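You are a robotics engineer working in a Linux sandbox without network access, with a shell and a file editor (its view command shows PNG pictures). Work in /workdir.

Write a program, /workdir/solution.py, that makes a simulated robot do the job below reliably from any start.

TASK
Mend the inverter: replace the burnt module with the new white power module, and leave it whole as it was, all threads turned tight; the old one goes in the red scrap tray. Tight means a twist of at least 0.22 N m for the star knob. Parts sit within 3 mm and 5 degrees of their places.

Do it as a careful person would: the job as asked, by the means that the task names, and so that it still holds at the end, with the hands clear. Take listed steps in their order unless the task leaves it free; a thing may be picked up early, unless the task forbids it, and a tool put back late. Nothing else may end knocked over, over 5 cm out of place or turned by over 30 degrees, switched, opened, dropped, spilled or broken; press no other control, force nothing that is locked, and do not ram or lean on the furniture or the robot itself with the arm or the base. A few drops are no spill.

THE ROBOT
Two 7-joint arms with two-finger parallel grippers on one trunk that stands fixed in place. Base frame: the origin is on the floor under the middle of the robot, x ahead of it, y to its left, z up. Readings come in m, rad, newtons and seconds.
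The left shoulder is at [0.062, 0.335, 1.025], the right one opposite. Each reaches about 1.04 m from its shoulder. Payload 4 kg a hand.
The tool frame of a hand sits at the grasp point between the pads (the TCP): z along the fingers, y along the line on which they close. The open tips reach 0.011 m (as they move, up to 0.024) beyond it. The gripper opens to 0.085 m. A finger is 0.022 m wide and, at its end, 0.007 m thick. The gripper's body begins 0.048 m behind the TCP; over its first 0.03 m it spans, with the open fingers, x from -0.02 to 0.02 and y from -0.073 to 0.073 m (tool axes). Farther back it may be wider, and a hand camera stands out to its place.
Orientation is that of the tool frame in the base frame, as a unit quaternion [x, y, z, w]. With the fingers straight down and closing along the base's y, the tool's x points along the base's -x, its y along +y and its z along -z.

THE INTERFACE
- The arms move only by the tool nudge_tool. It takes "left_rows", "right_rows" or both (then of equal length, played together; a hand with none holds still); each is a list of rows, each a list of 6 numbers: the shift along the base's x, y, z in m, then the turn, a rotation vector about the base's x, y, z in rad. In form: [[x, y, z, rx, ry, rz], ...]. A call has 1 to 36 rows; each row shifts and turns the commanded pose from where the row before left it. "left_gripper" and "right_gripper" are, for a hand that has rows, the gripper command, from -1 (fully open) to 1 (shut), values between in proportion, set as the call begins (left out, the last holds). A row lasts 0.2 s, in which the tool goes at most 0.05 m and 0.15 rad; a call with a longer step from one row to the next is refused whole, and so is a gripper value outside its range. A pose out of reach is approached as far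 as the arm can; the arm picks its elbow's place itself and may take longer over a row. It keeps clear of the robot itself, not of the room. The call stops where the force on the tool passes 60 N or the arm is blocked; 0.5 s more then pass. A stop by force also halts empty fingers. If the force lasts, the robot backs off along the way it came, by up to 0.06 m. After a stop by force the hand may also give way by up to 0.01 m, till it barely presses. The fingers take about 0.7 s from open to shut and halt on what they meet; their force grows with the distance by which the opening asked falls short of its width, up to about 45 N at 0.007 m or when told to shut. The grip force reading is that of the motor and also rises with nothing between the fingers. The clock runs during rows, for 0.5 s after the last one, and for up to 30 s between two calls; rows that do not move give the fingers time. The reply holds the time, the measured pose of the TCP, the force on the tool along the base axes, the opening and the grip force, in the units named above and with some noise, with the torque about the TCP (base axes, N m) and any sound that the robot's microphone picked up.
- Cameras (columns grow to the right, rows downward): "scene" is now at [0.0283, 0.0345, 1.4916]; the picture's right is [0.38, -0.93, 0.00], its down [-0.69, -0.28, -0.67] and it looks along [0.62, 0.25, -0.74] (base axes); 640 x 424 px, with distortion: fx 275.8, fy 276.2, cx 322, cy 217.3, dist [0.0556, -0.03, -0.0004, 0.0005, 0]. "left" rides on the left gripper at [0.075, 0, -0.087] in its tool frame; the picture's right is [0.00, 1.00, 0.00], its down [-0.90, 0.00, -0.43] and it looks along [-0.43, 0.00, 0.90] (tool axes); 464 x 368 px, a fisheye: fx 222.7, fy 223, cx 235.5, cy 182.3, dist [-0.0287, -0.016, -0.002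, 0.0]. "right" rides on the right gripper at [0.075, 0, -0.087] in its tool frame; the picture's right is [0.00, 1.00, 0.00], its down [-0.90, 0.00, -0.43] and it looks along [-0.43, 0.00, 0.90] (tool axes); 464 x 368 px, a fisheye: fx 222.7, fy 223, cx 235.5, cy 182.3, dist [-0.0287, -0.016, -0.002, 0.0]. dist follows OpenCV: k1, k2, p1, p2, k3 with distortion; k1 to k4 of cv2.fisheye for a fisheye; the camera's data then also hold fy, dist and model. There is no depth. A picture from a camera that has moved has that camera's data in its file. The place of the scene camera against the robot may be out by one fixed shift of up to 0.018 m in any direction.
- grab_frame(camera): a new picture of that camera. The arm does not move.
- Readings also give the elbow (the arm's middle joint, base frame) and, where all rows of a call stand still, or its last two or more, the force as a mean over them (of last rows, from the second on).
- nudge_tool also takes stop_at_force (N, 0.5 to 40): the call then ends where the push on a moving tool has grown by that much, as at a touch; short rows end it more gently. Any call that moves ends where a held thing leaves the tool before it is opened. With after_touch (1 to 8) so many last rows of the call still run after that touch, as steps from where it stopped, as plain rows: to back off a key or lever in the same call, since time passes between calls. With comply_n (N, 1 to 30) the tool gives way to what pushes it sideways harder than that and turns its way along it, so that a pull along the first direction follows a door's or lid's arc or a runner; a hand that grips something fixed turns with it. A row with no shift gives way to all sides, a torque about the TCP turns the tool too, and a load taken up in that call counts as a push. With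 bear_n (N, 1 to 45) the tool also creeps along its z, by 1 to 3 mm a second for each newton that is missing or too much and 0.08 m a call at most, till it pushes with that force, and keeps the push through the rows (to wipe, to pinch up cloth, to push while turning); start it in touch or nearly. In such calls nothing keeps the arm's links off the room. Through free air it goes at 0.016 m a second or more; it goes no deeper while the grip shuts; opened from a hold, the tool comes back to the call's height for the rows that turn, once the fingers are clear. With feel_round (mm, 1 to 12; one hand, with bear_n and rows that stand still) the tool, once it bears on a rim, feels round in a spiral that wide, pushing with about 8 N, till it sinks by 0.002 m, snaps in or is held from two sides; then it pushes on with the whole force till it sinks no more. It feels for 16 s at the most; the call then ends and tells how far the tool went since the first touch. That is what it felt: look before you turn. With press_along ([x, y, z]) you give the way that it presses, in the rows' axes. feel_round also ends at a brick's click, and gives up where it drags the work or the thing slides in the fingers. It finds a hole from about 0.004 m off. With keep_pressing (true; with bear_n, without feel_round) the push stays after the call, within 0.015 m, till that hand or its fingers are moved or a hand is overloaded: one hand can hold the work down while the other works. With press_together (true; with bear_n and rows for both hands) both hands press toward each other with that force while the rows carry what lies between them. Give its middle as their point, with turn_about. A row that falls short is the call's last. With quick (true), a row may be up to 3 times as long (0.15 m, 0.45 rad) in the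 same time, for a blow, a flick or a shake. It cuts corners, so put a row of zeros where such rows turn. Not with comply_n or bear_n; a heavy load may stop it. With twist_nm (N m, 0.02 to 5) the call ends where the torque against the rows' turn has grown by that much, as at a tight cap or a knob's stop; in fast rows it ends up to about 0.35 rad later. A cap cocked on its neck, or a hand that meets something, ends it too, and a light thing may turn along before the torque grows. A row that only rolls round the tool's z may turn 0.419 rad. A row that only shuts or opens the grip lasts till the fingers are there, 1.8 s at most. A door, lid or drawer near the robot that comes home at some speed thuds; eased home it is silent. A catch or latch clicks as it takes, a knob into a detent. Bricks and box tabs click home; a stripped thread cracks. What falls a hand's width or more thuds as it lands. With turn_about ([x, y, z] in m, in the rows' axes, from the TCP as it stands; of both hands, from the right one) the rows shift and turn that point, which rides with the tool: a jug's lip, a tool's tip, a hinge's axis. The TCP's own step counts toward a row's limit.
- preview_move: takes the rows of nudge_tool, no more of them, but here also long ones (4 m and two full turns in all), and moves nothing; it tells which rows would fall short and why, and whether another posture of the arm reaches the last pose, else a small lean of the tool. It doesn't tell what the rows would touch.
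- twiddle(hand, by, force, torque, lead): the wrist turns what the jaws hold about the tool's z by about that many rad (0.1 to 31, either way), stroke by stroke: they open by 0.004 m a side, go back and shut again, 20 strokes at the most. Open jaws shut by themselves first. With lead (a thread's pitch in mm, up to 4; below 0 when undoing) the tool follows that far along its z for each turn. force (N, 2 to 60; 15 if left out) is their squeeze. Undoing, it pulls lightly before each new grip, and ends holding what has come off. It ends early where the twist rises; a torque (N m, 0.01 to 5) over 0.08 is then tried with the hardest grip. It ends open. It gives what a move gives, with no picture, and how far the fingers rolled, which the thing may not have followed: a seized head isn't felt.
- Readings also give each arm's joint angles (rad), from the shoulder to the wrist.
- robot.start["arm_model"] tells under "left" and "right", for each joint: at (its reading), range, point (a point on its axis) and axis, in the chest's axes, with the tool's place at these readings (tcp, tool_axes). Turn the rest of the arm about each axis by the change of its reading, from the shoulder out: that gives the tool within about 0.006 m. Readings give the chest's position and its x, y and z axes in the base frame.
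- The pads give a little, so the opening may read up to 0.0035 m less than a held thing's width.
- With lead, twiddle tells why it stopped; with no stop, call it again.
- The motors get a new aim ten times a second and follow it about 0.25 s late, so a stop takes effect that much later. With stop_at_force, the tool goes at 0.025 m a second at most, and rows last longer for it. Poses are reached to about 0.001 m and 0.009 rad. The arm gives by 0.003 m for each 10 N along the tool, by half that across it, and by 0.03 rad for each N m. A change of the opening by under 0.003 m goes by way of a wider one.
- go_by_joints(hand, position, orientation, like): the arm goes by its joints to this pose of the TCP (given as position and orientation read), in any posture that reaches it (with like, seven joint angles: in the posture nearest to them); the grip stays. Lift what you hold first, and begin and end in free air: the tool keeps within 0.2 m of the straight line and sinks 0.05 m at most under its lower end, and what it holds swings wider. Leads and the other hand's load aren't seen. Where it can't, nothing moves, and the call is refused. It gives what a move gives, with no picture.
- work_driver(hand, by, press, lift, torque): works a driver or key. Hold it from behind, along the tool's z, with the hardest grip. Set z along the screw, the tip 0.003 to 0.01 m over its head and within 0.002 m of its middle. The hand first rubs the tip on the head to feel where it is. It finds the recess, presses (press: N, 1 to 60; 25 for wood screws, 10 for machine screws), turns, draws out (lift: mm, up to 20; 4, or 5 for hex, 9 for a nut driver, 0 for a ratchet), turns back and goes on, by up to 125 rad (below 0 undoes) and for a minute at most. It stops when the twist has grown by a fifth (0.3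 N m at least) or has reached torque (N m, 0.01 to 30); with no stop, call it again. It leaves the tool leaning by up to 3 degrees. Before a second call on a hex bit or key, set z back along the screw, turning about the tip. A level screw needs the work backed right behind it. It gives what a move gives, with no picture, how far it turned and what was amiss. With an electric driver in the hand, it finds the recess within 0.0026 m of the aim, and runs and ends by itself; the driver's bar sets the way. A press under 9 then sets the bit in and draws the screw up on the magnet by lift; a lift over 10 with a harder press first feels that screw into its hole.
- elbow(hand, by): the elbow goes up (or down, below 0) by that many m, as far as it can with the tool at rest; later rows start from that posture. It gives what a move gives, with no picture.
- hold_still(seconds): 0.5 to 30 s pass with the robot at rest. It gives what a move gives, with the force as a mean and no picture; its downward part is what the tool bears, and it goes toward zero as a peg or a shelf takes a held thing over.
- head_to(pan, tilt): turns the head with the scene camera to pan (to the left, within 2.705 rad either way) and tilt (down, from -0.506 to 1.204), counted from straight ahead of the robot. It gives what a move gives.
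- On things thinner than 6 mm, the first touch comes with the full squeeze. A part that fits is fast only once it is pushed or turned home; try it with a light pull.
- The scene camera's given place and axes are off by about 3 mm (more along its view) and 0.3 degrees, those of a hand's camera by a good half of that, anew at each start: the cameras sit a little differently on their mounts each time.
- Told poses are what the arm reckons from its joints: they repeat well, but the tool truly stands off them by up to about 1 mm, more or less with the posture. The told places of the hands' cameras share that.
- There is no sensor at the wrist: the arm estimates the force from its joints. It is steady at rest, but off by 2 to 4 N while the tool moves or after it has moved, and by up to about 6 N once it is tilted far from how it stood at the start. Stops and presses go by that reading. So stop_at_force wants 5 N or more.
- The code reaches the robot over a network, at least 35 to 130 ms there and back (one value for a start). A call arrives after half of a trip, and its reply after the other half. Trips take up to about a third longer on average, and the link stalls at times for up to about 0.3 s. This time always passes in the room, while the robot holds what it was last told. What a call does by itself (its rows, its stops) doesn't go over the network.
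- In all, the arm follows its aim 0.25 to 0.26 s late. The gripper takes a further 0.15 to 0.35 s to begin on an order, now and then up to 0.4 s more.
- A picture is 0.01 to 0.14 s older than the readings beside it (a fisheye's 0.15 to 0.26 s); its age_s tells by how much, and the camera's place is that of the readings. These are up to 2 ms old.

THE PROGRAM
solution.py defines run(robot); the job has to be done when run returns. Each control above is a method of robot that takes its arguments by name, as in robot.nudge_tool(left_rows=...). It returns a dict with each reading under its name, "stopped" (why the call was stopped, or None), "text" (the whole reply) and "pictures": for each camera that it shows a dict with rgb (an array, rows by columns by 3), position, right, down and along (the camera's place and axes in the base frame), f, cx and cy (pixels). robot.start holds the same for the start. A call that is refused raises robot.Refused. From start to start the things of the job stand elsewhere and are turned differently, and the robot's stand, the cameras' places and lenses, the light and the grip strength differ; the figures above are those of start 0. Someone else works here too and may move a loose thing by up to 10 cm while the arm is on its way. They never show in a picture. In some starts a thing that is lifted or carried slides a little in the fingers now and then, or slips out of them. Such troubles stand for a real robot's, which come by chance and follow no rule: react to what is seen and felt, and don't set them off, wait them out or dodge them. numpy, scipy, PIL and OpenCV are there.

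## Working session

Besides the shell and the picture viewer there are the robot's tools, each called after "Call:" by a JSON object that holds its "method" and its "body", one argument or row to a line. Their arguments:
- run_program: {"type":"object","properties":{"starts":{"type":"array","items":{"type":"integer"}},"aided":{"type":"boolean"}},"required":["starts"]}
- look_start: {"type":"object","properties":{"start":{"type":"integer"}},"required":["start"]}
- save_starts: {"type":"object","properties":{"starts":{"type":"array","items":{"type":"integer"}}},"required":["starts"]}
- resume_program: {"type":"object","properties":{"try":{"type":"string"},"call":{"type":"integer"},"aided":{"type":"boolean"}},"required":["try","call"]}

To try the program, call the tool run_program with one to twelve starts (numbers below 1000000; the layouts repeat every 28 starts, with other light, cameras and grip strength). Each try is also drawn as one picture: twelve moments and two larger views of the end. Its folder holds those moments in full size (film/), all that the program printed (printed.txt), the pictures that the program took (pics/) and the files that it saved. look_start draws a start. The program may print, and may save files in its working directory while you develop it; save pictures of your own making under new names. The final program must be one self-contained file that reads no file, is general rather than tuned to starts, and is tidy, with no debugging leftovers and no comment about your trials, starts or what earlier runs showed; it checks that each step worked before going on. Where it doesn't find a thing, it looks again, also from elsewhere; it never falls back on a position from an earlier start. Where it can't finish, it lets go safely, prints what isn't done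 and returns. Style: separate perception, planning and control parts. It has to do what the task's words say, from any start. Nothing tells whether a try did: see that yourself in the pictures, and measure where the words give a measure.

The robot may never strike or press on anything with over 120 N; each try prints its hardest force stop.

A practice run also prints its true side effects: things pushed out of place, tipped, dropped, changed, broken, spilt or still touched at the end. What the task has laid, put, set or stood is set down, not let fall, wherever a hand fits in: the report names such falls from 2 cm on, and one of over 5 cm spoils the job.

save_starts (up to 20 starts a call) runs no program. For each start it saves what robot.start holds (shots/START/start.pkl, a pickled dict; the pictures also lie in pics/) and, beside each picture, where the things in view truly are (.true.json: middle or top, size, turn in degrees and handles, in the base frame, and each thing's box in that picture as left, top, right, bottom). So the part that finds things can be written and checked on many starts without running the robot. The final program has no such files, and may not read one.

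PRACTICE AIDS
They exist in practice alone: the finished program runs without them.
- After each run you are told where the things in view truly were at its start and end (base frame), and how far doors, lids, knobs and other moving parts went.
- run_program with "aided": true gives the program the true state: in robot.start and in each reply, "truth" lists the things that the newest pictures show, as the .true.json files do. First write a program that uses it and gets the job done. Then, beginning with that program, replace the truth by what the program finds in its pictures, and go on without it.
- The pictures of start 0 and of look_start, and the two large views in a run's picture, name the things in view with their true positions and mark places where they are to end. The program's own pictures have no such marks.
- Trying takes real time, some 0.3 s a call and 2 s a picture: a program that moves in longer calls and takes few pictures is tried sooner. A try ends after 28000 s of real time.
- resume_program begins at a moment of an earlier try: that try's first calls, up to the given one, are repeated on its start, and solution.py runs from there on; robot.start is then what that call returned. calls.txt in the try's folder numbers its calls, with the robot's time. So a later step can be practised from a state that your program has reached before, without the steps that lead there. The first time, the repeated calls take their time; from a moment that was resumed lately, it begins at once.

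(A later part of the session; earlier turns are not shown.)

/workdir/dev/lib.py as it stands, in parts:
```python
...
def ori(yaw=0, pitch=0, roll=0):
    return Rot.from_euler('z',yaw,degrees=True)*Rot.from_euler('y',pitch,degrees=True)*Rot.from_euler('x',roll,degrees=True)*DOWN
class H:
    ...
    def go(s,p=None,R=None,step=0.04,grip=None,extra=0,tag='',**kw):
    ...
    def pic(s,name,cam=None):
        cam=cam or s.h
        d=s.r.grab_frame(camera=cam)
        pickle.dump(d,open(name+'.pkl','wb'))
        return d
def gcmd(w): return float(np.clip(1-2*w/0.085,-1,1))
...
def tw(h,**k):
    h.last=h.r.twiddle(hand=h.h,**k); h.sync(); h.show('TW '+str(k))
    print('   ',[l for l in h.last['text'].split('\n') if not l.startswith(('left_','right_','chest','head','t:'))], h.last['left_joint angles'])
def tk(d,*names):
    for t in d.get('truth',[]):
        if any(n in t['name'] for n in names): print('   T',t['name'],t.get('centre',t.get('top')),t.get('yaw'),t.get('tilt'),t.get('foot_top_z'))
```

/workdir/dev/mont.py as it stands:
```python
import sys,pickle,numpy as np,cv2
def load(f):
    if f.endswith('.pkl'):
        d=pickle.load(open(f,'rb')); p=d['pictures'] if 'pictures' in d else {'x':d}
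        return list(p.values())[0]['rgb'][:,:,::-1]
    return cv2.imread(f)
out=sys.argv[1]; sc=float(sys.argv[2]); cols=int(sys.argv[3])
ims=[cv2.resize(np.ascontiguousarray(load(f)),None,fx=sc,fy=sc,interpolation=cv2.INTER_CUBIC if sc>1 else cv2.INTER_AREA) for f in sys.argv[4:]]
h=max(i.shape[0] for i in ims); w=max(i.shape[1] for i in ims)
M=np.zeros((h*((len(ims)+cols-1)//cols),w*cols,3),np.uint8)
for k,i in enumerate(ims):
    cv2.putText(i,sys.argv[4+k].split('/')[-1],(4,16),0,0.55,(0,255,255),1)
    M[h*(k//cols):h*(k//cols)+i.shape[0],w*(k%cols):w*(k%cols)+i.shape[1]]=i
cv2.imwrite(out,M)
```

Call:
{"method": "resume_program", "body": {
  "try": "runs/005_start0",
  "call": 22,
  "aided": true
}}

```text
start 0: the program ran to its end; ended at 180 s after 9 calls; force stops 0; side effects: none; picture: runs/006_start0/film.png
truly, at the start (base frame, m): white power module middle [0.665, 0.371, 0.795], turned -90.0 degrees; white power module middle [0.522, 0.328, 0.752], turned -31.0 degrees; blue clamp bar middle [0.665, 0.335, 0.81], turned -90.0 degrees; orange finger guard middle [0.665, 0.335, 0.816], turned -90.0 degrees; burnt module middle [0.665, 0.299, 0.795], turned -90.0 degrees; red scrap tray top [0.681, 0.162, 0.744], turned -147.0 degrees; finned heat sink middle [0.665, 0.335, 0.783], turned -90.0 degrees; grey caddy middle [0.651, -0.025, 0.753], turned -90.0 degrees
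truly, at the end (base frame, m): white power module middle [0.665, 0.371, 0.795], turned -90.0 degrees; white power module middle [0.522, 0.328, 0.752], turned -31.0 degrees; blue clamp bar middle [0.665, 0.335, 0.81], turned -90.0 degrees; star knob middle [0.665, 0.335, 0.831], turned -90.0 degrees; orange finger guard middle [0.665, 0.559, 0.772], turned -90.0 degrees; burnt module middle [0.665, 0.299, 0.795], turned -90.0 degrees; red scrap tray top [0.681, 0.162, 0.744], turned -147.0 degrees; finned heat sink middle [0.665, 0.335, 0.783], turned -90.0 degrees; red scrap tray middle [0.681, 0.162, 0.751], turned -147.0 degrees; leaflet middle [0.871, 0.446, 0.873], turned -93.0 degrees; grey caddy middle [0.651, -0.025, 0.753], turned -90.0 degrees; yellow cloth middle [0.868, -0.003, 0.761], its own corners [[0.853, 0.016, 0.741], [0.877, -0.101, 0.742], [0.818, 0.025, 0.768], [0.836, 0.089, 0.741]], 20% lying open
 t 25.4 p [0.6648, 0.3352, 0.8792] rv [  0.    0.  -89.9] F [1.8, -0.8, -0.7] T [0.07, 0.24, 0.05] w 0.0553 gf 0.1 stop None pics []
 t 27.2 p [0.6649, 0.3353, 0.8423] rv [  0.   -0.1 -89.9] F [1.0, -0.2, 0.0] T [0.02, 0.12, 0.13] w 0.0553 gf 0.1 stop None pics []
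TW {'by': -6.28, 'force': 30, 'torque': 0.6, 'lead': -1.0} t 66.8 p [0.6651, 0.335, 0.8441] rv [  0.1  -0.8 -90.6] F [0.5, -3.5, 1.0] T [0.56, 0.08, -0.05] w 0.0475 gf 0.0 stop None pics []
    ['fingers rolled: -6.283', 'strokes: 4'] [0.157, 0.883, 0.36, 1.182, -0.316, 1.119, -1.346]
   T blue clamp bar [0.665, 0.335, 0.81] -90.0 0 [0.805, 0.815]
   T star knob [0.665, 0.335, 0.828] -91.0 0 [0.816, 0.839]
   T finned heat sink [0.665, 0.335, 0.783] -90.0 0 [0.74, 0.827]
TW {'by': -6.28, 'force': 15, 'lead': -1.0} t 106.5 p [0.6651, 0.3348, 0.8453] rv [  0.5  -0.3 -90.8] F [-0.8, -0.9, 0.7] T [0.14, -0.11, -0.12] w 0.0475 gf 0.1 stop None pics []
    ['fingers rolled: -6.283', 'strokes: 4'] [0.161, 0.883, 0.358, 1.178, -0.304, 1.122, -1.353]
   T blue clamp bar [0.665, 0.335, 0.81] -90.0 0 [0.805, 0.815]
   T star knob [0.665, 0.335, 0.829] -91.0 0 [0.817, 0.84]
   T finned heat sink [0.665, 0.335, 0.783] -90.0 0 [0.74, 0.827]
TW {'by': -12.56, 'force': 15, 'lead': -1.0} t 180.0 p [0.6652, 0.3346, 0.8492] rv [  0.3   0.  -90.6] F [0.1, -1.1, 0.4] T [0.28, 0.2, 0.06] w 0.0475 gf 0.0 stop None pics []
    ['fingers rolled: -12.566', 'strokes: 6'] [0.161, 0.881, 0.358, 1.164, -0.298, 1.14, -1.36]
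   T blue clamp bar [0.665, 0.335, 0.81] -90.0 0 [0.805, 0.815]
   T star knob [0.665, 0.335, 0.831] -90.0 0 [0.82, 0.843]
   T finned heat sink [0.665, 0.335, 0.783] -90.0 0 [0.74, 0.827]
```

```bash
cd /workdir; cat runs/006_start0/calls.txt | tail -4; cat dev/lib.py > solution.py; cat >> solution.py <<'E'
def run(robot):
    h=H(robot)
    for i in range(4):
        tw(h,by=-12.56,force=15,lead=-1.25); tk(h.pic('c%d'%i),'knob','sink','bar')
        if h.last['left_gripper_force']>3: break
    print(h.last['text'])
    h.go(h.p+[0,0,0.02],step=0.005,extra=2); tk(h.pic('c5'),'knob','sink','bar')
E
```

```text
28 106.5 s twiddle
29 106.6 s grab_frame
30 180.0 s twiddle
31 180.1 s grab_frame
```

Call:
{"method": "resume_program", "body": {
  "try": "runs/006_start0",
  "call": 31,
  "aided": true
}}

```text
start 0: the program ran to its end; ended at 277 s after 6 calls; force stops 0; side effects: hb knob is still touched; picture: runs/007_start0/film.png
truly, at the start (base frame, m): white power module middle [0.665, 0.371, 0.795], turned -90.0 degrees; white power module middle [0.522, 0.328, 0.752], turned -31.0 degrees; blue clamp bar middle [0.665, 0.335, 0.81], turned -90.0 degrees; orange finger guard middle [0.665, 0.335, 0.816], turned -90.0 degrees; burnt module middle [0.665, 0.299, 0.795], turned -90.0 degrees; red scrap tray top [0.681, 0.162, 0.744], turned -147.0 degrees; finned heat sink middle [0.665, 0.335, 0.783], turned -90.0 degrees; grey caddy middle [0.651, -0.025, 0.753], turned -90.0 degrees
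truly, at the end (base frame, m): white power module middle [0.665, 0.371, 0.795], turned -90.0 degrees; white power module middle [0.522, 0.328, 0.752], turned -31.0 degrees; blue clamp bar middle [0.665, 0.335, 0.81], turned -90.0 degrees; star knob middle [0.665, 0.334, 0.86], turned -180.0 degrees; orange finger guard middle [0.665, 0.559, 0.772], turned -90.0 degrees; burnt module middle [0.665, 0.299, 0.795], turned -90.0 degrees; red scrap tray top [0.681, 0.162, 0.744], turned -147.0 degrees; finned heat sink middle [0.665, 0.335, 0.783], turned -90.0 degrees; red scrap tray middle [0.681, 0.162, 0.751], turned -147.0 degrees; leaflet middle [0.871, 0.446, 0.873], turned -93.0 degrees; grey caddy middle [0.651, -0.025, 0.753], turned -90.0 degrees; yellow cloth middle [0.868, -0.003, 0.761], its own corners [[0.853, 0.016, 0.741], [0.877, -0.101, 0.742], [0.818, 0.025, 0.768], [0.836, 0.089, 0.741]], 20% lying open
TW {'by': -12.56, 'force': 15, 'lead': -1.25} t 252.9 p [0.6652, 0.3343, 0.8523] rv [  0.4   0.9 -90.3] F [-0.7, -0.9, -0.1] T [0.18, -0.21, -0.05] w 0.0475 gf 0.1 stop None pics []
    ['fingers rolled: -12.566', 'strokes: 6'] [0.166, 0.887, 0.363, 1.147, -0.29, 1.164, -1.377]
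   T blue clamp bar [0.665, 0.335, 0.81] -90.0 0 [0.805, 0.815]
   T star knob [0.665, 0.335, 0.834] -90.0 0 [0.822, 0.845]
   T finned heat sink [0.665, 0.335, 0.783] -90.0 0 [0.74, 0.827]
TW {'by': -12.56, 'force': 15, 'lead': -1.25} t 275.0 p [0.6652, 0.3343, 0.8588] rv [ 0.8  0.2 -0.3] F [0.7, -1.5, 0.4] T [0.31, 0.23, -0.04] w 0.032 gf 44.8 stop it has come off its thread and is still held pics []
    ['fingers rolled: -4.712', 'strokes: 3', 'stopped: it has come off its thread and is still held'] [0.319, 0.939, 0.717, 1.148, -0.576, 1.253, -2.777]
   T blue clamp bar [0.665, 0.335, 0.81] -90.0 0 [0.805, 0.815]
   T star knob [0.665, 0.335, 0.84] -180.0 1 [0.828, 0.852]
   T finned heat sink [0.665, 0.335, 0.783] -90.0 0 [0.74, 0.827]
t: 275.0
left_position: [0.6652, 0.3343, 0.8588]
left_orientation: [0.003, 1.0, 0.007, -0.002]
left_wrist_force: [0.7, -1.5, 0.4]
left_ft_torque: [0.31, 0.23, -0.04]
left_gripper_width: 0.032
left_gripper_force: 44.8
left_joint angles: [0.319, 0.939, 0.717, 1.148, -0.576, 1.253, -2.777]
left_elbow: [0.3872, 0.2291, 1.2702]
right_position: [0.374, 0.0421, 1.0542]
right_orientation: [0.0, 1.0, 0.0, 0.0]
right_wrist_force: [0.1, -0.4, 0.3]
right_ft_torque: [0.02, -0.19, 0.03]
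right_gripper_width: 0.0851
right_gripper_force: 0.0
right_joint angles: [0.873, 0.429, 0.009, 1.281, -0.003, 1.431, 2.276]
right_elbow: [0.177, -0.1989, 1.4071]
chest position: [-0.0, 0.0001, 1.0249]
chest axes: [[1.0, 0.0, 0.0], [0.0, 1.0, 0.0], [0.0, 0.0, 1.0]]
head pan, tilt: [0.389, 0.834]
fingers rolled: -4.712
strokes: 3
stopped: it has come off its thread and is still held
 t 277.0 p [0.6645, 0.3339, 0.8786] rv [ 0.8  0.2 -0.3] F [1.0, -0.7, -1.6] T [0.19, 0.11, -0.22] w 0.032 gf 44.7 stop None pics []
   T blue clamp bar [0.665, 0.335, 0.81] -90.0 0 [0.805, 0.815]
   T star knob [0.665, 0.334, 0.86] -180.0 1 [0.848, 0.872]
   T finned heat sink [0.665, 0.335, 0.783] -90.0 0 [0.74, 0.827]
```

```bash
cd /workdir; ls runs; tail -7 runs/007_start0/calls.txt; cat dev/lib.py | tail -12; cd runs/007_start0; python3 ../../dev/mont.py /tmp/m.png 1.5 2 c1.pkl c5.pkl
```

```text
002_start1
004_start0
005_start0
006_start0
007_start0
31 180.1 s grab_frame
32 252.9 s twiddle
33 253.0 s grab_frame
34 275.0 s twiddle
35 275.0 s grab_frame
36 277.0 s nudge_tool
37 277.0 s grab_frame
        pickle.dump(d,open(name+'.pkl','wb'))
        return d
def gcmd(w): return float(np.clip(1-2*w/0.085,-1,1))
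def truth(d,names=None):
    for t in d.get('truth',[]) if isinstance(d.get('truth'),list) else [d.get('truth')]:
        print('   T',t)
def tw(h,**k):
    h.last=h.r.twiddle(hand=h.h,**k); h.sync(); h.show('TW '+str(k))
    print('   ',[l for l in h.last['text'].split('\n') if not l.startswith(('left_','right_','chest','head','t:'))], h.last['left_joint angles'])
def tk(d,*names):
    for t in d.get('truth',[]):
        if any(n in t['name'] for n in names): print('   T',t['name'],t.get('centre',t.get('top')),t.get('yaw'),t.get('tilt'),t.get('foot_top_z'))
```

View /tmp/m.png

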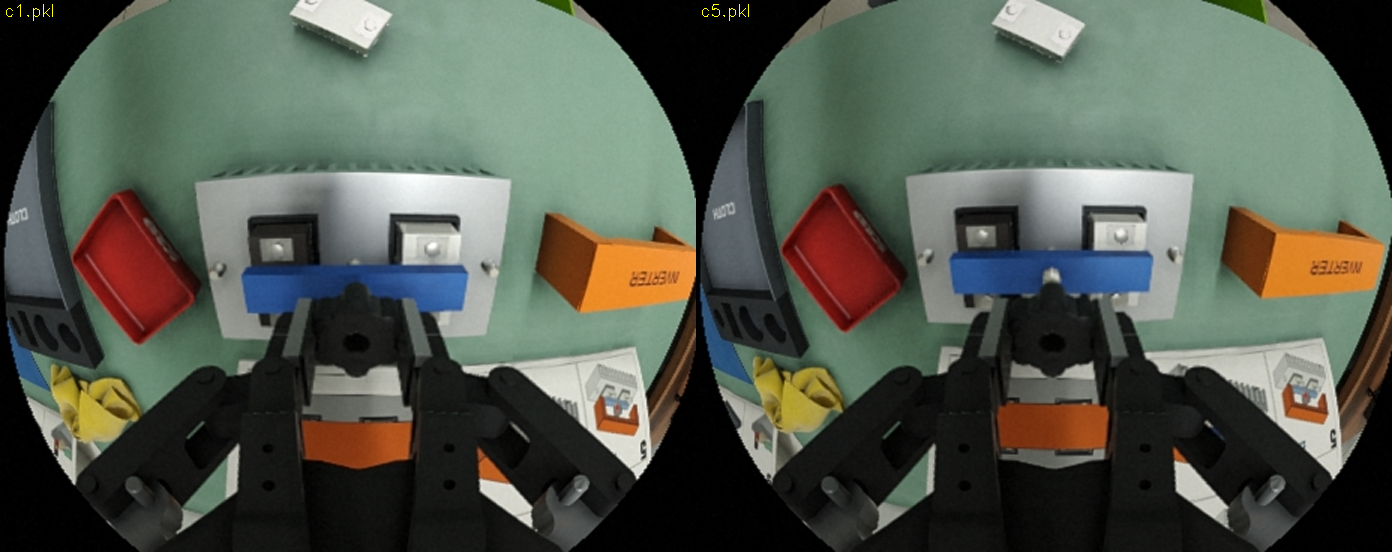

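```bash
cd /workdir; cat dev/lib.py > solution.py; cat >> solution.py <<'E'
def run(robot):
    h=H(robot)
    h.go([0.665,0.335,0.90],ori(0)); h.go([0.54,0.47,0.90]); h.go([0.54,0.47,0.785]); h.pic('d0')
    h.go([0.54,0.47,0.76],step=0.002,stop_at_force=5); h.go(grip=gcmd(0.055),extra=2); tk(h.pic('d1'),'knob')
    h.go([0.54,0.47,0.82]); tk(h.pic('d2'),'knob')
    h.go([0.54,0.47,0.88]); h.go([0.665,0.335,0.88],ori(-90),grip=gcmd(0.04)); h.pic('d3')
    h.go([0.665,0.335,0.85]); h.pic('d4')
    h.go([0.665,0.335,0.8265],step=0.005); h.go(grip=1); h.pic('d5')
    h.go(h.p+[0,0,0.03],step=0.005); tk(h.pic('d6'),'bar')
    h.go([0.665,0.335,0.88]); h.go([0.54,0.58,0.88]);h.go([0.54,0.58,0.78]); h.pic('d7')
    h.go([0.54,0.58,0.755],step=0.002,stop_at_force=5); h.go(grip=gcmd(0.04),extra=2); tk(h.pic('d8'),'bar')
    h.go([0.54,0.58,0.81]); h.pic('d9')
    h.go([0.54,0.58,0.88]); h.go([0.665,0.299,0.88],ori(0),grip=gcmd(0.042)); h.pic('d10')
    h.go([0.665,0.299,0.85]); h.pic('d11')
    h.go([0.665,0.299,0.817],step=0.005); h.go(grip=1); h.pic('d12')
    h.go(h.p+[0,0,0.03],step=0.005); tk(h.pic('d13'),'burnt')
    h.go([0.665,0.299,0.88]); h.go([0.681,0.162,0.88],ori(-57)); h.go([0.681,0.162,0.80]); h.pic('d14')
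    h.go([0.681,0.162,0.77],step=0.002,stop_at_force=5); h.go(grip=gcmd(0.042),extra=2); tk(h.pic('d15'),'burnt')
    h.go([0.681,0.162,0.88]); h.pic('d16')
    h.go([0.665,0.299,0.88],ori(0),grip=-1); h.go([0.70,0.31,0.85]); h.pic('d17')
    h.go([0.69,0.299,0.85],ori(0,-30)); h.pic('d18')
    h.go([0.665,0.299,0.87],ori(-90)); h.go([0.665,0.26,0.83],ori(-90)); h.pic('d19')
    h.go([0.665,0.26,0.88],ori(-90))
E
```

```text
(no output)
```

Call:
{"method": "resume_program", "body": {
  "try": "runs/007_start0",
  "call": 37,
  "aided": true
}}

```text
start 0: the program ran to its end; ended at 337 s after 56 calls; force stops 0; side effects: none; picture: runs/008_start0/film.png
truly, at the start (base frame, m): white power module middle [0.665, 0.371, 0.795], turned -90.0 degrees; white power module middle [0.522, 0.328, 0.752], turned -31.0 degrees; blue clamp bar middle [0.665, 0.335, 0.81], turned -90.0 degrees; orange finger guard middle [0.665, 0.335, 0.816], turned -90.0 degrees; burnt module middle [0.665, 0.299, 0.795], turned -90.0 degrees; red scrap tray top [0.681, 0.162, 0.744], turned -147.0 degrees; finned heat sink middle [0.665, 0.335, 0.783], turned -90.0 degrees; grey caddy middle [0.651, -0.025, 0.753], turned -90.0 degrees
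truly, at the end (base frame, m): white power module middle [0.665, 0.371, 0.795], turned -90.0 degrees; white power module middle [0.522, 0.328, 0.752], turned -31.0 degrees; blue clamp bar middle [0.539, 0.58, 0.745], turned -90.0 degrees; star knob middle [0.54, 0.472, 0.751], turned -180.0 degrees; orange finger guard middle [0.665, 0.559, 0.772], turned -90.0 degrees; burnt module middle [0.681, 0.162, 0.756], turned -147.0 degrees; red scrap tray top [0.681, 0.162, 0.744], turned -147.0 degrees; finned heat sink middle [0.665, 0.335, 0.783], turned -90.0 degrees; red scrap tray middle [0.681, 0.162, 0.751], turned -147.0 degrees; leaflet middle [0.871, 0.446, 0.873], turned -93.0 degrees; grey caddy middle [0.651, -0.025, 0.753], turned -90.0 degrees; yellow cloth middle [0.868, -0.003, 0.761], its own corners [[0.853, 0.016, 0.741], [0.877, -0.101, 0.742], [0.818, 0.025, 0.768], [0.836, 0.089, 0.741]], 20% lying open
8795] rv [0.3 0.  0.5] F [0.8, -1.8, 1.0] T [0.31, 0.14, -0.17] w 0.0425 gf 0.0 stop None pics []
 t 310.1 p [0.6656, 0.2993, 0.8501] rv [ 0.  -0.2  0.3] F [-0.9, -0.2, 0.5] T [0.25, -0.12, 0.0] w 0.0425 gf 0.1 stop None pics []
 t 312.1 p [0.6652, 0.2961, 0.8191] rv [ 0.  -0.2  0.2] F [0.4, -4.4, 6.7] T [0.22, 0.1, 0.0] w 0.0419 gf 0.1 stop None pics []
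 t 313.3 p [0.6648, 0.2994, 0.8169] rv [-0.3  0.   0.2] F [0.5, -1.1, 2.1] T [0.06, 0.13, 0.05] w 0.0281 gf 44.7 stop None pics []
 t 315.3 p [0.6652, 0.2994, 0.8475] rv [-0.3 -0.1  0.2] F [0.0, -0.8, -1.9] T [0.18, -0.02, 0.06] w 0.0281 gf 45.0 stop None pics []
   T burnt module [0.665, 0.299, 0.826] -90.0 0 [0.813, 0.839]
 t 316.1 p [0.6648, 0.2996, 0.88] rv [-0.3 -0.1  0.2] F [-0.2, -1.3, 0.3] T [0.21, 0.04, -0.14] w 0.0281 gf 44.8 stop None pics []
 t 318.3 p [0.6809, 0.1618, 0.8808] rv [ -0.2  -0.1 -56.7] F [0.2, -0.7, -0.7] T [0.05, 0.0, 0.05] w 0.0281 gf 44.8 stop None pics []
 t 319.3 p [0.681, 0.1615, 0.8002] rv [ -0.2  -0.2 -56.6] F [0.7, 0.2, 0.0] T [0.02, 0.1, -0.1] w 0.0281 gf 44.6 stop None pics []
 t 322.7 p [0.6812, 0.1624, 0.7777] rv [ -0.1  -0.1 -56.6] F [1.6, -0.4, 3.1] T [0.08, 0.22, -0.01] w 0.0281 gf 44.6 stop stopped in row 14 (left hand): the force on the tool changed by as much as was asked; the commanded pose now lies on the row's line, as far along as the tool got pics []
 t 324.3 p [0.6812, 0.1624, 0.7777] rv [ -0.1  -0.1 -56.6] F [0.9, -0.5, 2.5] T [0.11, 0.13, -0.05] w 0.0419 gf 0.2 stop None pics []
   T burnt module [0.681, 0.162, 0.756] -147.0 0 [0.744, 0.769]
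 t 326.2 p [0.6802, 0.1621, 0.8789] rv [ -0.2   0.  -56.6] F [0.2, 0.1, -0.7] T [0.06, 0.17, -0.1] w 0.0419 gf 0.1 stop None pics []
 t 329.3 p [0.6653, 0.2982, 0.8803] rv [-0.2  0.  -0.1] F [0.2, 0.1, -0.3] T [0.06, 0.04, -0.1] w 0.0851 gf 0.0 stop None pics []
 t 330.2 p [0.6998, 0.309, 0.8507] rv [-0.2  0.1 -0.1] F [0.1, -1.0, -0.2] T [0.24, -0.04, -0.03] w 0.0851 gf 0.2 stop None pics []
 t 331.8 p [0.6895, 0.2985, 0.8504] rv [  0.1 -30.1  -0.2] F [0.2, 0.1, -1.2] T [-0.13, -0.05, -0.05] w 0.0851 gf 0.1 stop None pics []
 t 334.8 p [0.6647, 0.298, 0.8706] rv [ -0.1   0.1 -90.3] F [1.4, -1.2, 1.3] T [0.18, 0.31, 0.09] w 0.0851 gf 0.1 stop None pics []
 t 335.7 p [0.6643, 0.2585, 0.8297] rv [  0.    0.1 -90.2] F [0.9, -0.2, 1.7] T [0.16, 0.2, -0.03] w 0.0851 gf 0.0 stop None pics []
 t 336.9 p [0.6651, 0.2593, 0.881] rv [  0.    0.  -90.1] F [1.0, -0.2, -0.4] T [0.13, 0.16, -0.01] w 0.0851 gf 0.2 stop None pics []
```

```bash
cd /workdir/runs/008_start0; cut -c1-150 printed.txt | head -26; python3 ../../dev/mont.py /tmp/m.png 1.3 3 d0.pkl d2.pkl d4.pkl d6.pkl d9.pkl d13.pkl;  python3 ../../dev/mont.py /tmp/m2.png 2 2 d17.pkl d18.pkl d19.pkl d11.pkl
```

```text
 t 277.8 p [0.6651, 0.3355, 0.8995] rv [-0.2  0.1  0.1] F [1.5, 0.4, -2.8] T [-0.03, 0.24, 0.09] w 0.032 gf 45.0 stop None pics []
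 t 279.5 p [0.5404, 0.4699, 0.9003] rv [-0.2  0.   0.1] F [2.7, -2.0, 0.4] T [0.39, 0.35, -0.15] w 0.032 gf 45.1 stop None pics []
 t 280.6 p [0.5403, 0.4708, 0.7853] rv [-0.1  0.1  0.1] F [-1.3, -1.0, 0.5] T [0.16, -0.15, 0.04] w 0.032 gf 44.8 stop None pics []
 t 283.2 p [0.5406, 0.4698, 0.7704] rv [-0.1  0.1  0.1] F [0.6, -1.3, 1.6] T [0.19, 0.19, 0.04] w 0.032 gf 45.2 stop stopped in row 10 (left hand): th
 t 284.9 p [0.5402, 0.4706, 0.7703] rv [-0.1  0.1  0.1] F [0.9, -1.6, 1.1] T [0.3, 0.2, 0.05] w 0.0556 gf 0.0 stop None pics []
   T star knob [0.54, 0.472, 0.751] -180.0 0 [0.74, 0.763]
 t 285.9 p [0.5394, 0.4706, 0.8203] rv [-0.1  0.   0.1] F [0.5, -1.4, 1.1] T [0.18, 0.02, 0.04] w 0.0556 gf 0.1 stop None pics []
   T star knob [0.54, 0.472, 0.751] -180.0 0 [0.74, 0.763]
 t 287.0 p [0.5393, 0.4701, 0.8803] rv [-0.1  0.   0.1] F [0.2, -2.0, 0.1] T [0.37, -0.02, -0.04] w 0.0556 gf 0.1 stop None pics []
 t 289.9 p [0.6647, 0.3366, 0.8793] rv [  0.   -0.1 -90.3] F [0.0, -0.6, 0.8] T [0.1, 0.02, -0.08] w 0.0403 gf 0.1 stop None pics []
 t 290.9 p [0.6646, 0.3359, 0.85] rv [  0.1  -0.3 -90.3] F [-0.5, -1.5, -0.1] T [0.37, 0.0, 0.03] w 0.0409 gf 0.0 stop None pics []
 t 292.5 p [0.6645, 0.3364, 0.8257] rv [  0.1  -0.3 -90.2] F [-0.2, -0.5, 2.0] T [-0.02, -0.07, 0.06] w 0.0403 gf 0.0 stop None pics []
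 t 293.8 p [0.6646, 0.3363, 0.8269] rv [  0.1  -0.3 -90.2] F [-0.1, -1.2, 0.7] T [0.18, -0.05, 0.04] w 0.02 gf 45.1 stop None pics []
 t 295.8 p [0.6643, 0.3366, 0.857] rv [  0.1  -0.3 -90.2] F [1.5, -1.1, -1.9] T [0.2, 0.07, 0.0] w 0.02 gf 44.8 stop None pics []
   T blue clamp bar [0.664, 0.335, 0.84] -90.0 0 [0.835, 0.845]
 t 296.6 p [0.6642, 0.3361, 0.8802] rv [  0.1  -0.3 -90.2] F [0.4, -0.8, -2.0] T [0.16, 0.11, -0.05] w 0.02 gf 44.9 stop None pics []
 t 298.6 p [0.5388, 0.5811, 0.8797] rv [  0.1  -0.4 -90.3] F [1.1, -2.2, -0.5] T [0.33, 0.14, 0.04] w 0.02 gf 44.8 stop None pics []
 t 299.7 p [0.5393, 0.5816, 0.7799] rv [  0.1  -0.3 -90.2] F [0.9, 0.5, 2.1] T [0.02, 0.1, 0.02] w 0.02 gf 45.2 stop None pics []
 t 302.6 p [0.5391, 0.5814, 0.7642] rv [  0.1  -0.3 -90.3] F [0.1, 1.0, 2.3] T [-0.01, -0.02, 0.09] w 0.02 gf 44.5 stop stopped in row 11 (left hand):
 t 304.4 p [0.5391, 0.5814, 0.7643] rv [  0.1  -0.3 -90.3] F [0.1, 0.8, 2.6] T [-0.04, 0.0, 0.1] w 0.0403 gf 0.0 stop None pics []
   T blue clamp bar [0.539, 0.58, 0.745] -90.0 0 [0.74, 0.75]
 t 305.4 p [0.5401, 0.5795, 0.8096] rv [  0.1  -0.3 -90.2] F [0.1, -1.7, 0.3] T [0.33, 0.11, 0.03] w 0.0403 gf 0.0 stop None pics []
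 t 306.4 p [0.5401, 0.5797, 0.8808] rv [  0.3  -0.3 -90.3] F [1.7, -1.2, -1.5] T [0.36, 0.24, 0.08] w 0.0403 gf 0.1 stop None pics []
 t 309.3 p [0.6644, 0.2991, 0.8795] rv [0.3 0.  0.5] F [0.8, -1.8, 1.0] T [0.31, 0.14, -0.17] w 0.0425 gf 0.0 stop None pics []
 t 310.1 p [0.6656, 0.2993, 0.8501] rv [ 0.  -0.2  0.3] F [-0.9, -0.2, 0.5] T [0.25, -0.12, 0.0] w 0.0425 gf 0.1 stop None pics []
 t 312.1 p [0.6652, 0.2961, 0.8191] rv [ 0.  -0.2  0.2] F [0.4, -4.4, 6.7] T [0.22, 0.1, 0.0] w 0.0419 gf 0.1 stop None pics []
```

View /tmp/m.png

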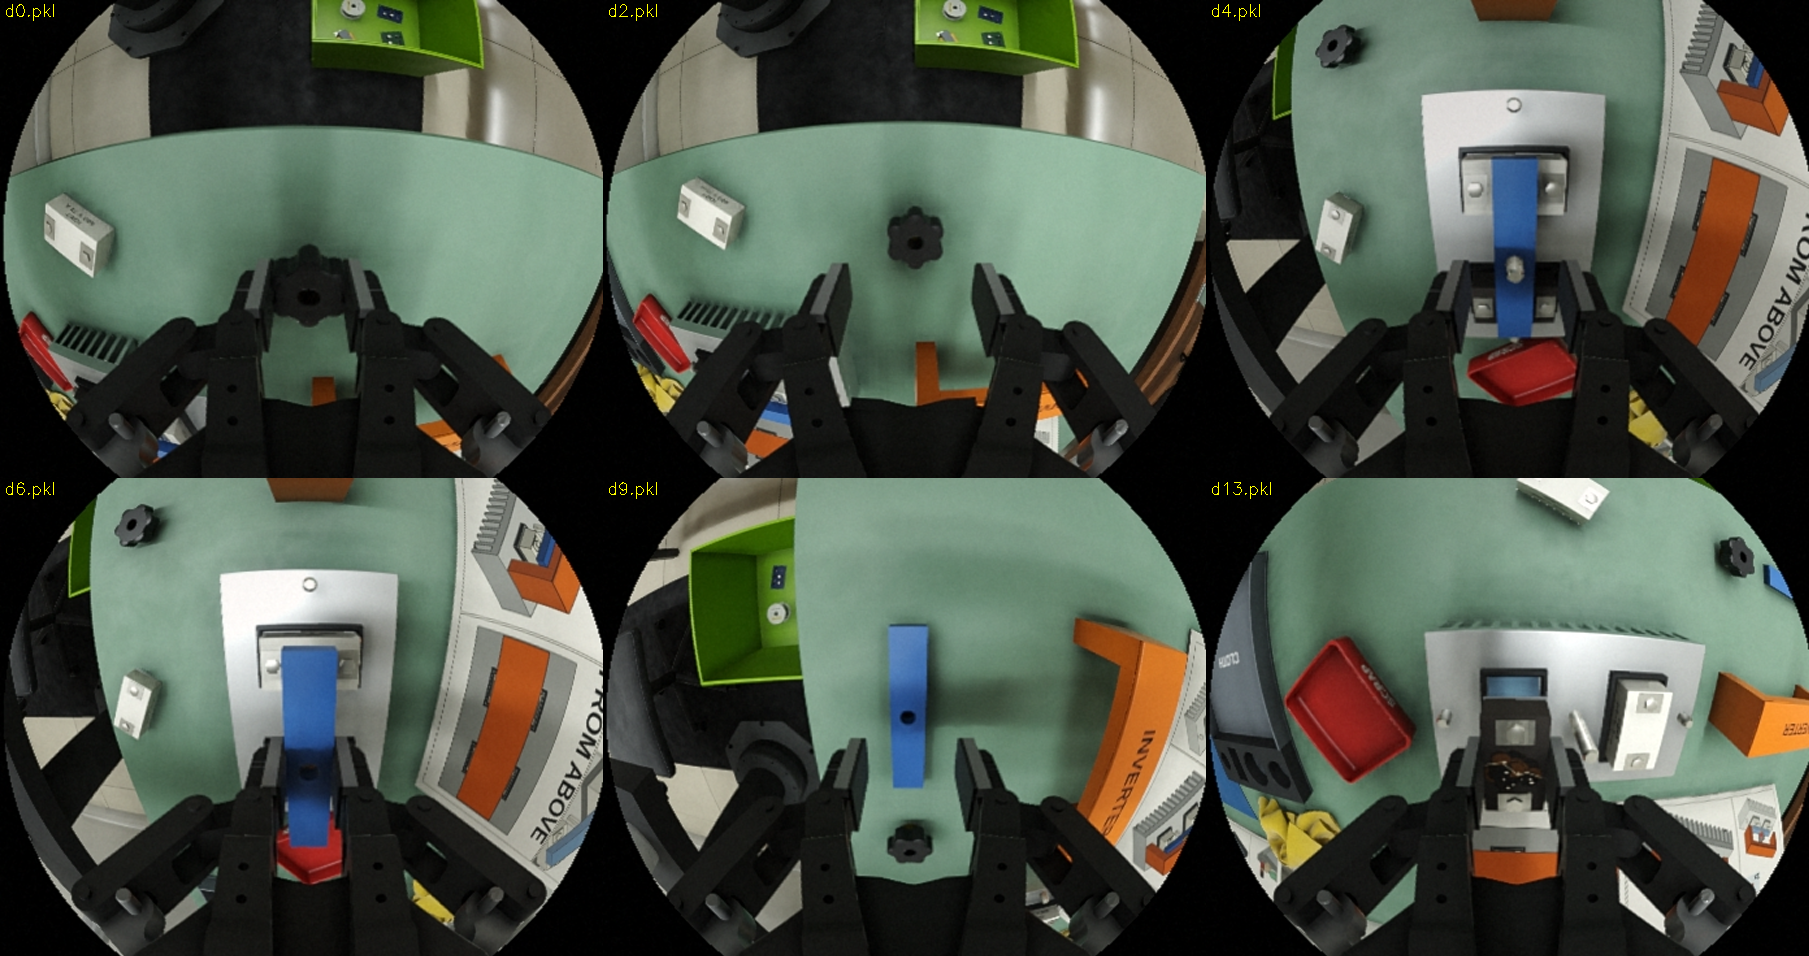

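View /tmp/m2.png

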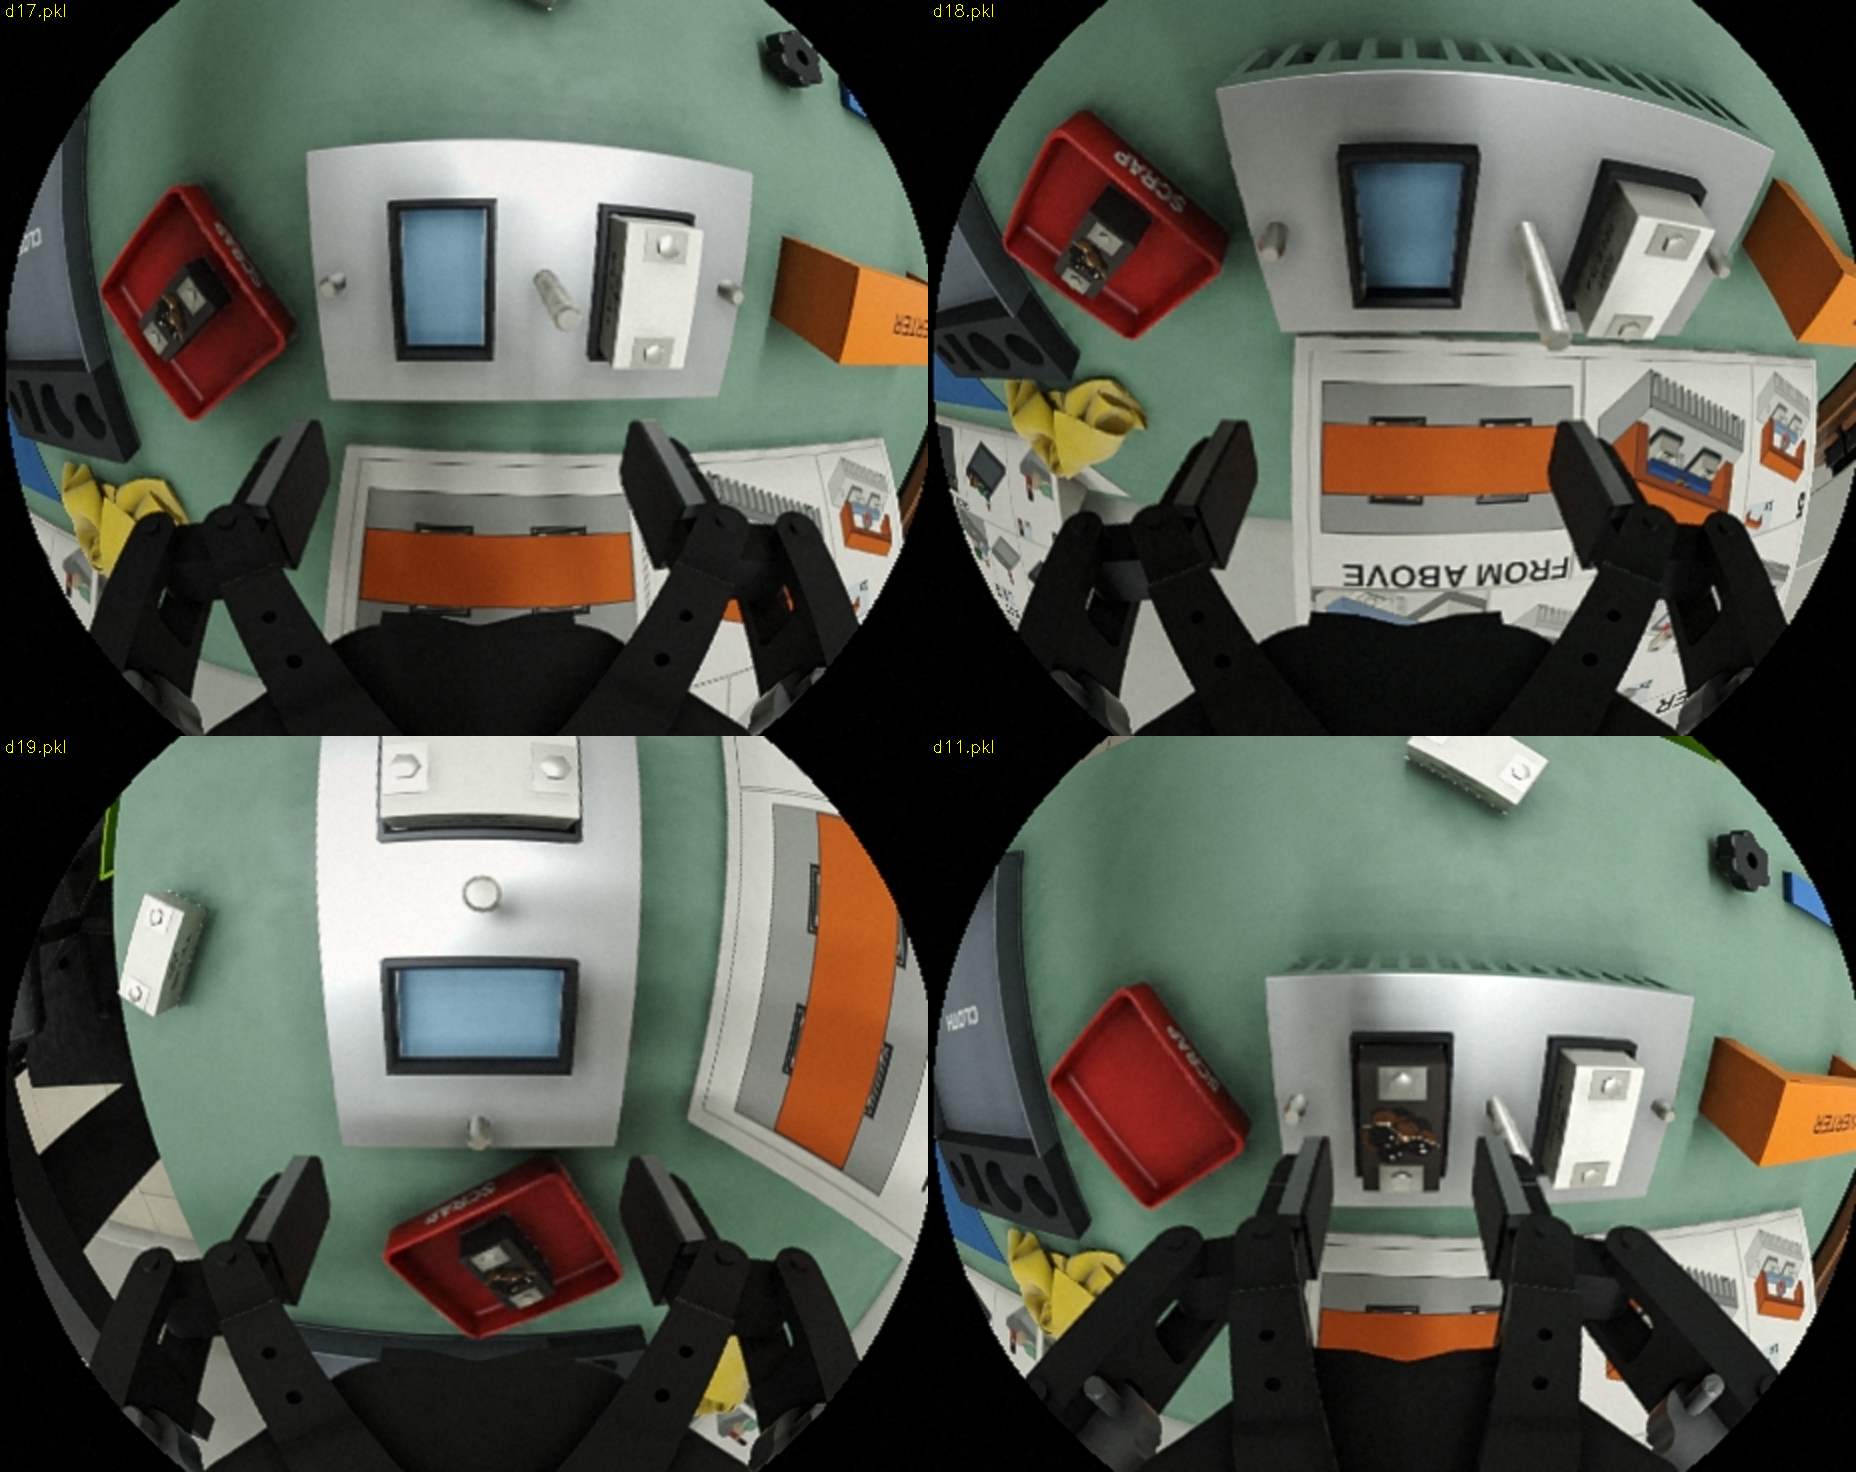

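```bash
cd /workdir; tail -1 runs/008_start0/calls.txt; cat >> dev/lib.py <<'E'
def extra(h):
    print('     ',[l for l in h.last['text'].split('\n') if not l.startswith(('left_','right_','chest','head','t:','left joints','right joints'))])
E
cat dev/lib.py > solution.py; cat >> solution.py <<'E'
def probe(h,c,z0,z1,offs,R,name):
    for o in offs:
        o=np.array(o)*1e-3
        h.go([c[0]+o[0],c[1]+o[1],z0],R,step=0.005,extra=1,tag='  pre')
        h.go([c[0]+o[0],c[1]+o[1],z1],R,step=0.002,stop_at_force=10,tag='OFF %s %s'%(name,o*1e3)); 
        h.go([h.p[0],h.p[1],z0],step=0.005,tag='  up')
def run(robot):
    h=H(robot)
    h.go([0.522,0.328,0.88],ori(-31),grip=gcmd(0.07)); h.go([0.522,0.328,0.81]); h.pic('e0')
    h.go([0.522,0.328,0.769],step=0.01); h.go(grip=1); h.pic('e1')
    h.go([0.522,0.328,0.87]); h.go([0.665,0.299,0.87],ori(-90)); h.go([0.665,0.299,0.825],step=0.01); tk(h.pic('e2'),'white')
    probe(h,[0.665,0.299],0.825,0.808,[(0,0),(1,0),(2,0),(3,0),(-2,0),(-3,0),(0,2),(0,3),(0,-2),(0,-3)],ori(-90),'mod')
    tk(h.pic('e3'),'white','sink')
    h.go([0.665,0.299,0.825]); h.go([0.665,0.299,0.808],step=0.002,stop_at_force=10); h.go(grip=gcmd(0.07)); 
    h.go([0.665,0.299,0.88]); tk(h.pic('e4'),'white','sink')
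    h.go([0.539,0.58,0.88],grip=gcmd(0.04)); h.go([0.539,0.58,0.80]); h.go([0.539,0.58,0.766],step=0.01); h.go(grip=1)
    h.go([0.539,0.58,0.88]); h.go([0.665,0.335,0.88]); h.go([0.665,0.335,0.858],step=0.01); tk(h.pic('e5'),'bar')
    probe(h,[0.665,0.335],0.858,0.828,[(0,0),(1,0),(2,0),(3,0),(-2,0),(0,2),(0,3),(0,-2)],ori(-90),'bar')
    tk(h.pic('e6'),'bar','sink')
    h.go([0.665,0.335,0.858]); h.go([0.665,0.335,0.825],step=0.002,stop_at_force=10); h.go(grip=gcmd(0.04)); 
    h.go([0.665,0.335,0.88]); tk(h.pic('e7'),'bar','white','sink')
    h.go([0.54,0.472,0.88],ori(-120),grip=gcmd(0.055)); h.go([0.54,0.472,0.80]); h.go([0.54,0.472,0.770],step=0.01); h.go(grip=1)
    h.go([0.54,0.472,0.88]); h.go([0.665,0.335,0.88],ori(-90)); h.go([0.665,0.335,0.862],step=0.01); tk(h.pic('e8'),'knob')
    probe(h,[0.665,0.335],0.862,0.848,[(0,0),(1,0),(2,0),(3,0),(-2,0),(0,2),(0,3),(0,-2)],ori(-90),'knob')
    tk(h.pic('e9'),'knob','sink')
E
```

```text
93 336.9 s nudge_tool
```

Call:
{"method": "resume_program", "body": {
  "try": "runs/008_start0",
  "call": 93,
  "aided": true
}}

```text
start 0: the program ran to its end; ended at 508 s after 117 calls; force stops 0; side effects: hb knob is still touched; picture: runs/009_start0/film.png
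truly, at the start (base frame, m): white power module middle [0.665, 0.371, 0.795], turned -90.0 degrees; white power module middle [0.522, 0.328, 0.752], turned -31.0 degrees; blue clamp bar middle [0.665, 0.335, 0.81], turned -90.0 degrees; orange finger guard middle [0.665, 0.335, 0.816], turned -90.0 degrees; burnt module middle [0.665, 0.299, 0.795], turned -90.0 degrees; red scrap tray top [0.681, 0.162, 0.744], turned -147.0 degrees; finned heat sink middle [0.665, 0.335, 0.783], turned -90.0 degrees; grey caddy middle [0.651, -0.025, 0.753], turned -90.0 degrees
truly, at the end (base frame, m): white power module middle [0.659, 0.372, 0.795], turned -90.0 degrees; white power module middle [0.659, 0.3, 0.795], turned -90.0 degrees; blue clamp bar middle [0.659, 0.335, 0.81], turned -90.0 degrees; star knob middle [0.665, 0.334, 0.843], turned -150.0 degrees; orange finger guard middle [0.665, 0.559, 0.772], turned -90.0 degrees; burnt module middle [0.681, 0.162, 0.756], turned -147.0 degrees; red scrap tray top [0.681, 0.162, 0.744], turned -147.0 degrees; finned heat sink middle [0.659, 0.336, 0.783], turned -90.0 degrees; red scrap tray middle [0.681, 0.162, 0.751], turned -147.0 degrees; leaflet middle [0.871, 0.446, 0.873], turned -93.0 degrees; grey caddy middle [0.651, -0.025, 0.753], turned -90.0 degrees; yellow cloth middle [0.868, -0.003, 0.761], its own corners [[0.853, 0.016, 0.741], [0.877, -0.101, 0.742], [0.818, 0.025, 0.768], [0.836, 0.089, 0.741]], 20% lying open
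-0.11] w 0.032 gf 44.6 stop None pics []
  pre t 492.6 p [0.6629, 0.3349, 0.862] rv [ -0.1  -0.4 -90. ] F [0.3, -0.7, 0.0] T [0.1, 0.13, -0.11] w 0.032 gf 44.5 stop None pics []
OFF knob [-2.  0.] t 495.1 p [0.6643, 0.3337, 0.8531] rv [ -0.4  -0.3 -90.1] F [1.9, -1.7, 2.7] T [0.13, 0.04, 0.08] w 0.032 gf 44.3 stop stopped in row 8 (left hand): the force on the tool changed by as much as was asked; the commanded pose now lies on the row's line, as far along as the tool got pics []
  up t 496.0 p [0.6636, 0.3355, 0.8629] rv [  0.   -0.5 -90.2] F [0.4, 0.8, -0.9] T [-0.09, -0.02, 0.03] w 0.032 gf 44.5 stop None pics []
  pre t 496.9 p [0.6639, 0.338, 0.8622] rv [ -0.1   0.3 -90.2] F [0.6, -1.3, 0.3] T [0.18, 0.08, 0.0] w 0.032 gf 44.2 stop None pics []
OFF knob [0. 2.] t 499.0 p [0.6639, 0.3382, 0.8577] rv [  0.    0.1 -90.2] F [0.4, -1.1, 1.1] T [0.05, 0.19, 0.1] w 0.032 gf 44.4 stop stopped in row 7 (left hand): the force on the tool changed by as much as was asked; the commanded pose now lies on the row's line, as far along as the tool got pics []
  up t 499.7 p [0.6639, 0.338, 0.8621] rv [  0.1   0.1 -90.2] F [0.5, -1.0, -1.3] T [0.05, 0.03, 0.01] w 0.032 gf 44.0 stop None pics []
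  pre t 500.8 p [0.6647, 0.3379, 0.8617] rv [  0.    0.1 -90. ] F [-0.1, -1.5, 0.7] T [0.24, 0.04, -0.01] w 0.032 gf 44.0 stop None pics []
OFF knob [0. 3.] t 502.8 p [0.6648, 0.3383, 0.8579] rv [  0.1   0.  -90. ] F [-0.3, -1.7, 3.7] T [0.3, -0.08, 0.01] w 0.032 gf 43.5 stop stopped in row 7 (left hand): the force on the tool changed by as much as was asked; the commanded pose now lies on the row's line, as far along as the tool got pics []
  up t 503.6 p [0.6648, 0.3379, 0.8618] rv [  0.3  -0.1 -90. ] F [-0.3, -2.0, -0.5] T [0.31, -0.12, -0.04] w 0.032 gf 44.2 stop None pics []
  pre t 504.7 p [0.6645, 0.3324, 0.8615] rv [  0.3  -0.1 -90.2] F [0.5, -0.3, -0.2] T [0.11, 0.17, -0.05] w 0.032 gf 44.1 stop None pics []
OFF knob [ 0. -2.] t 506.7 p [0.6647, 0.3328, 0.8578] rv [  0.1   0.  -90. ] F [1.1, -2.0, 1.1] T [0.33, 0.2, -0.03] w 0.032 gf 44.3 stop stopped in row 7 (left hand): the force on the tool changed by as much as was asked; the commanded pose now lies on the row's line, as far along as the tool got pics []
  up t 507.5 p [0.665, 0.3328, 0.8621] rv [  0.3  -0.1 -90. ] F [1.3, -1.9, -1.8] T [0.33, 0.15, -0.02] w 0.032 gf 44.3 stop None pics []
   T star knob [0.665, 0.334, 0.843] -150.0 1 [0.831, 0.854]
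   T finned heat sink [0.659, 0.336, 0.783] -90.0 0 [0.74, 0.827]
```

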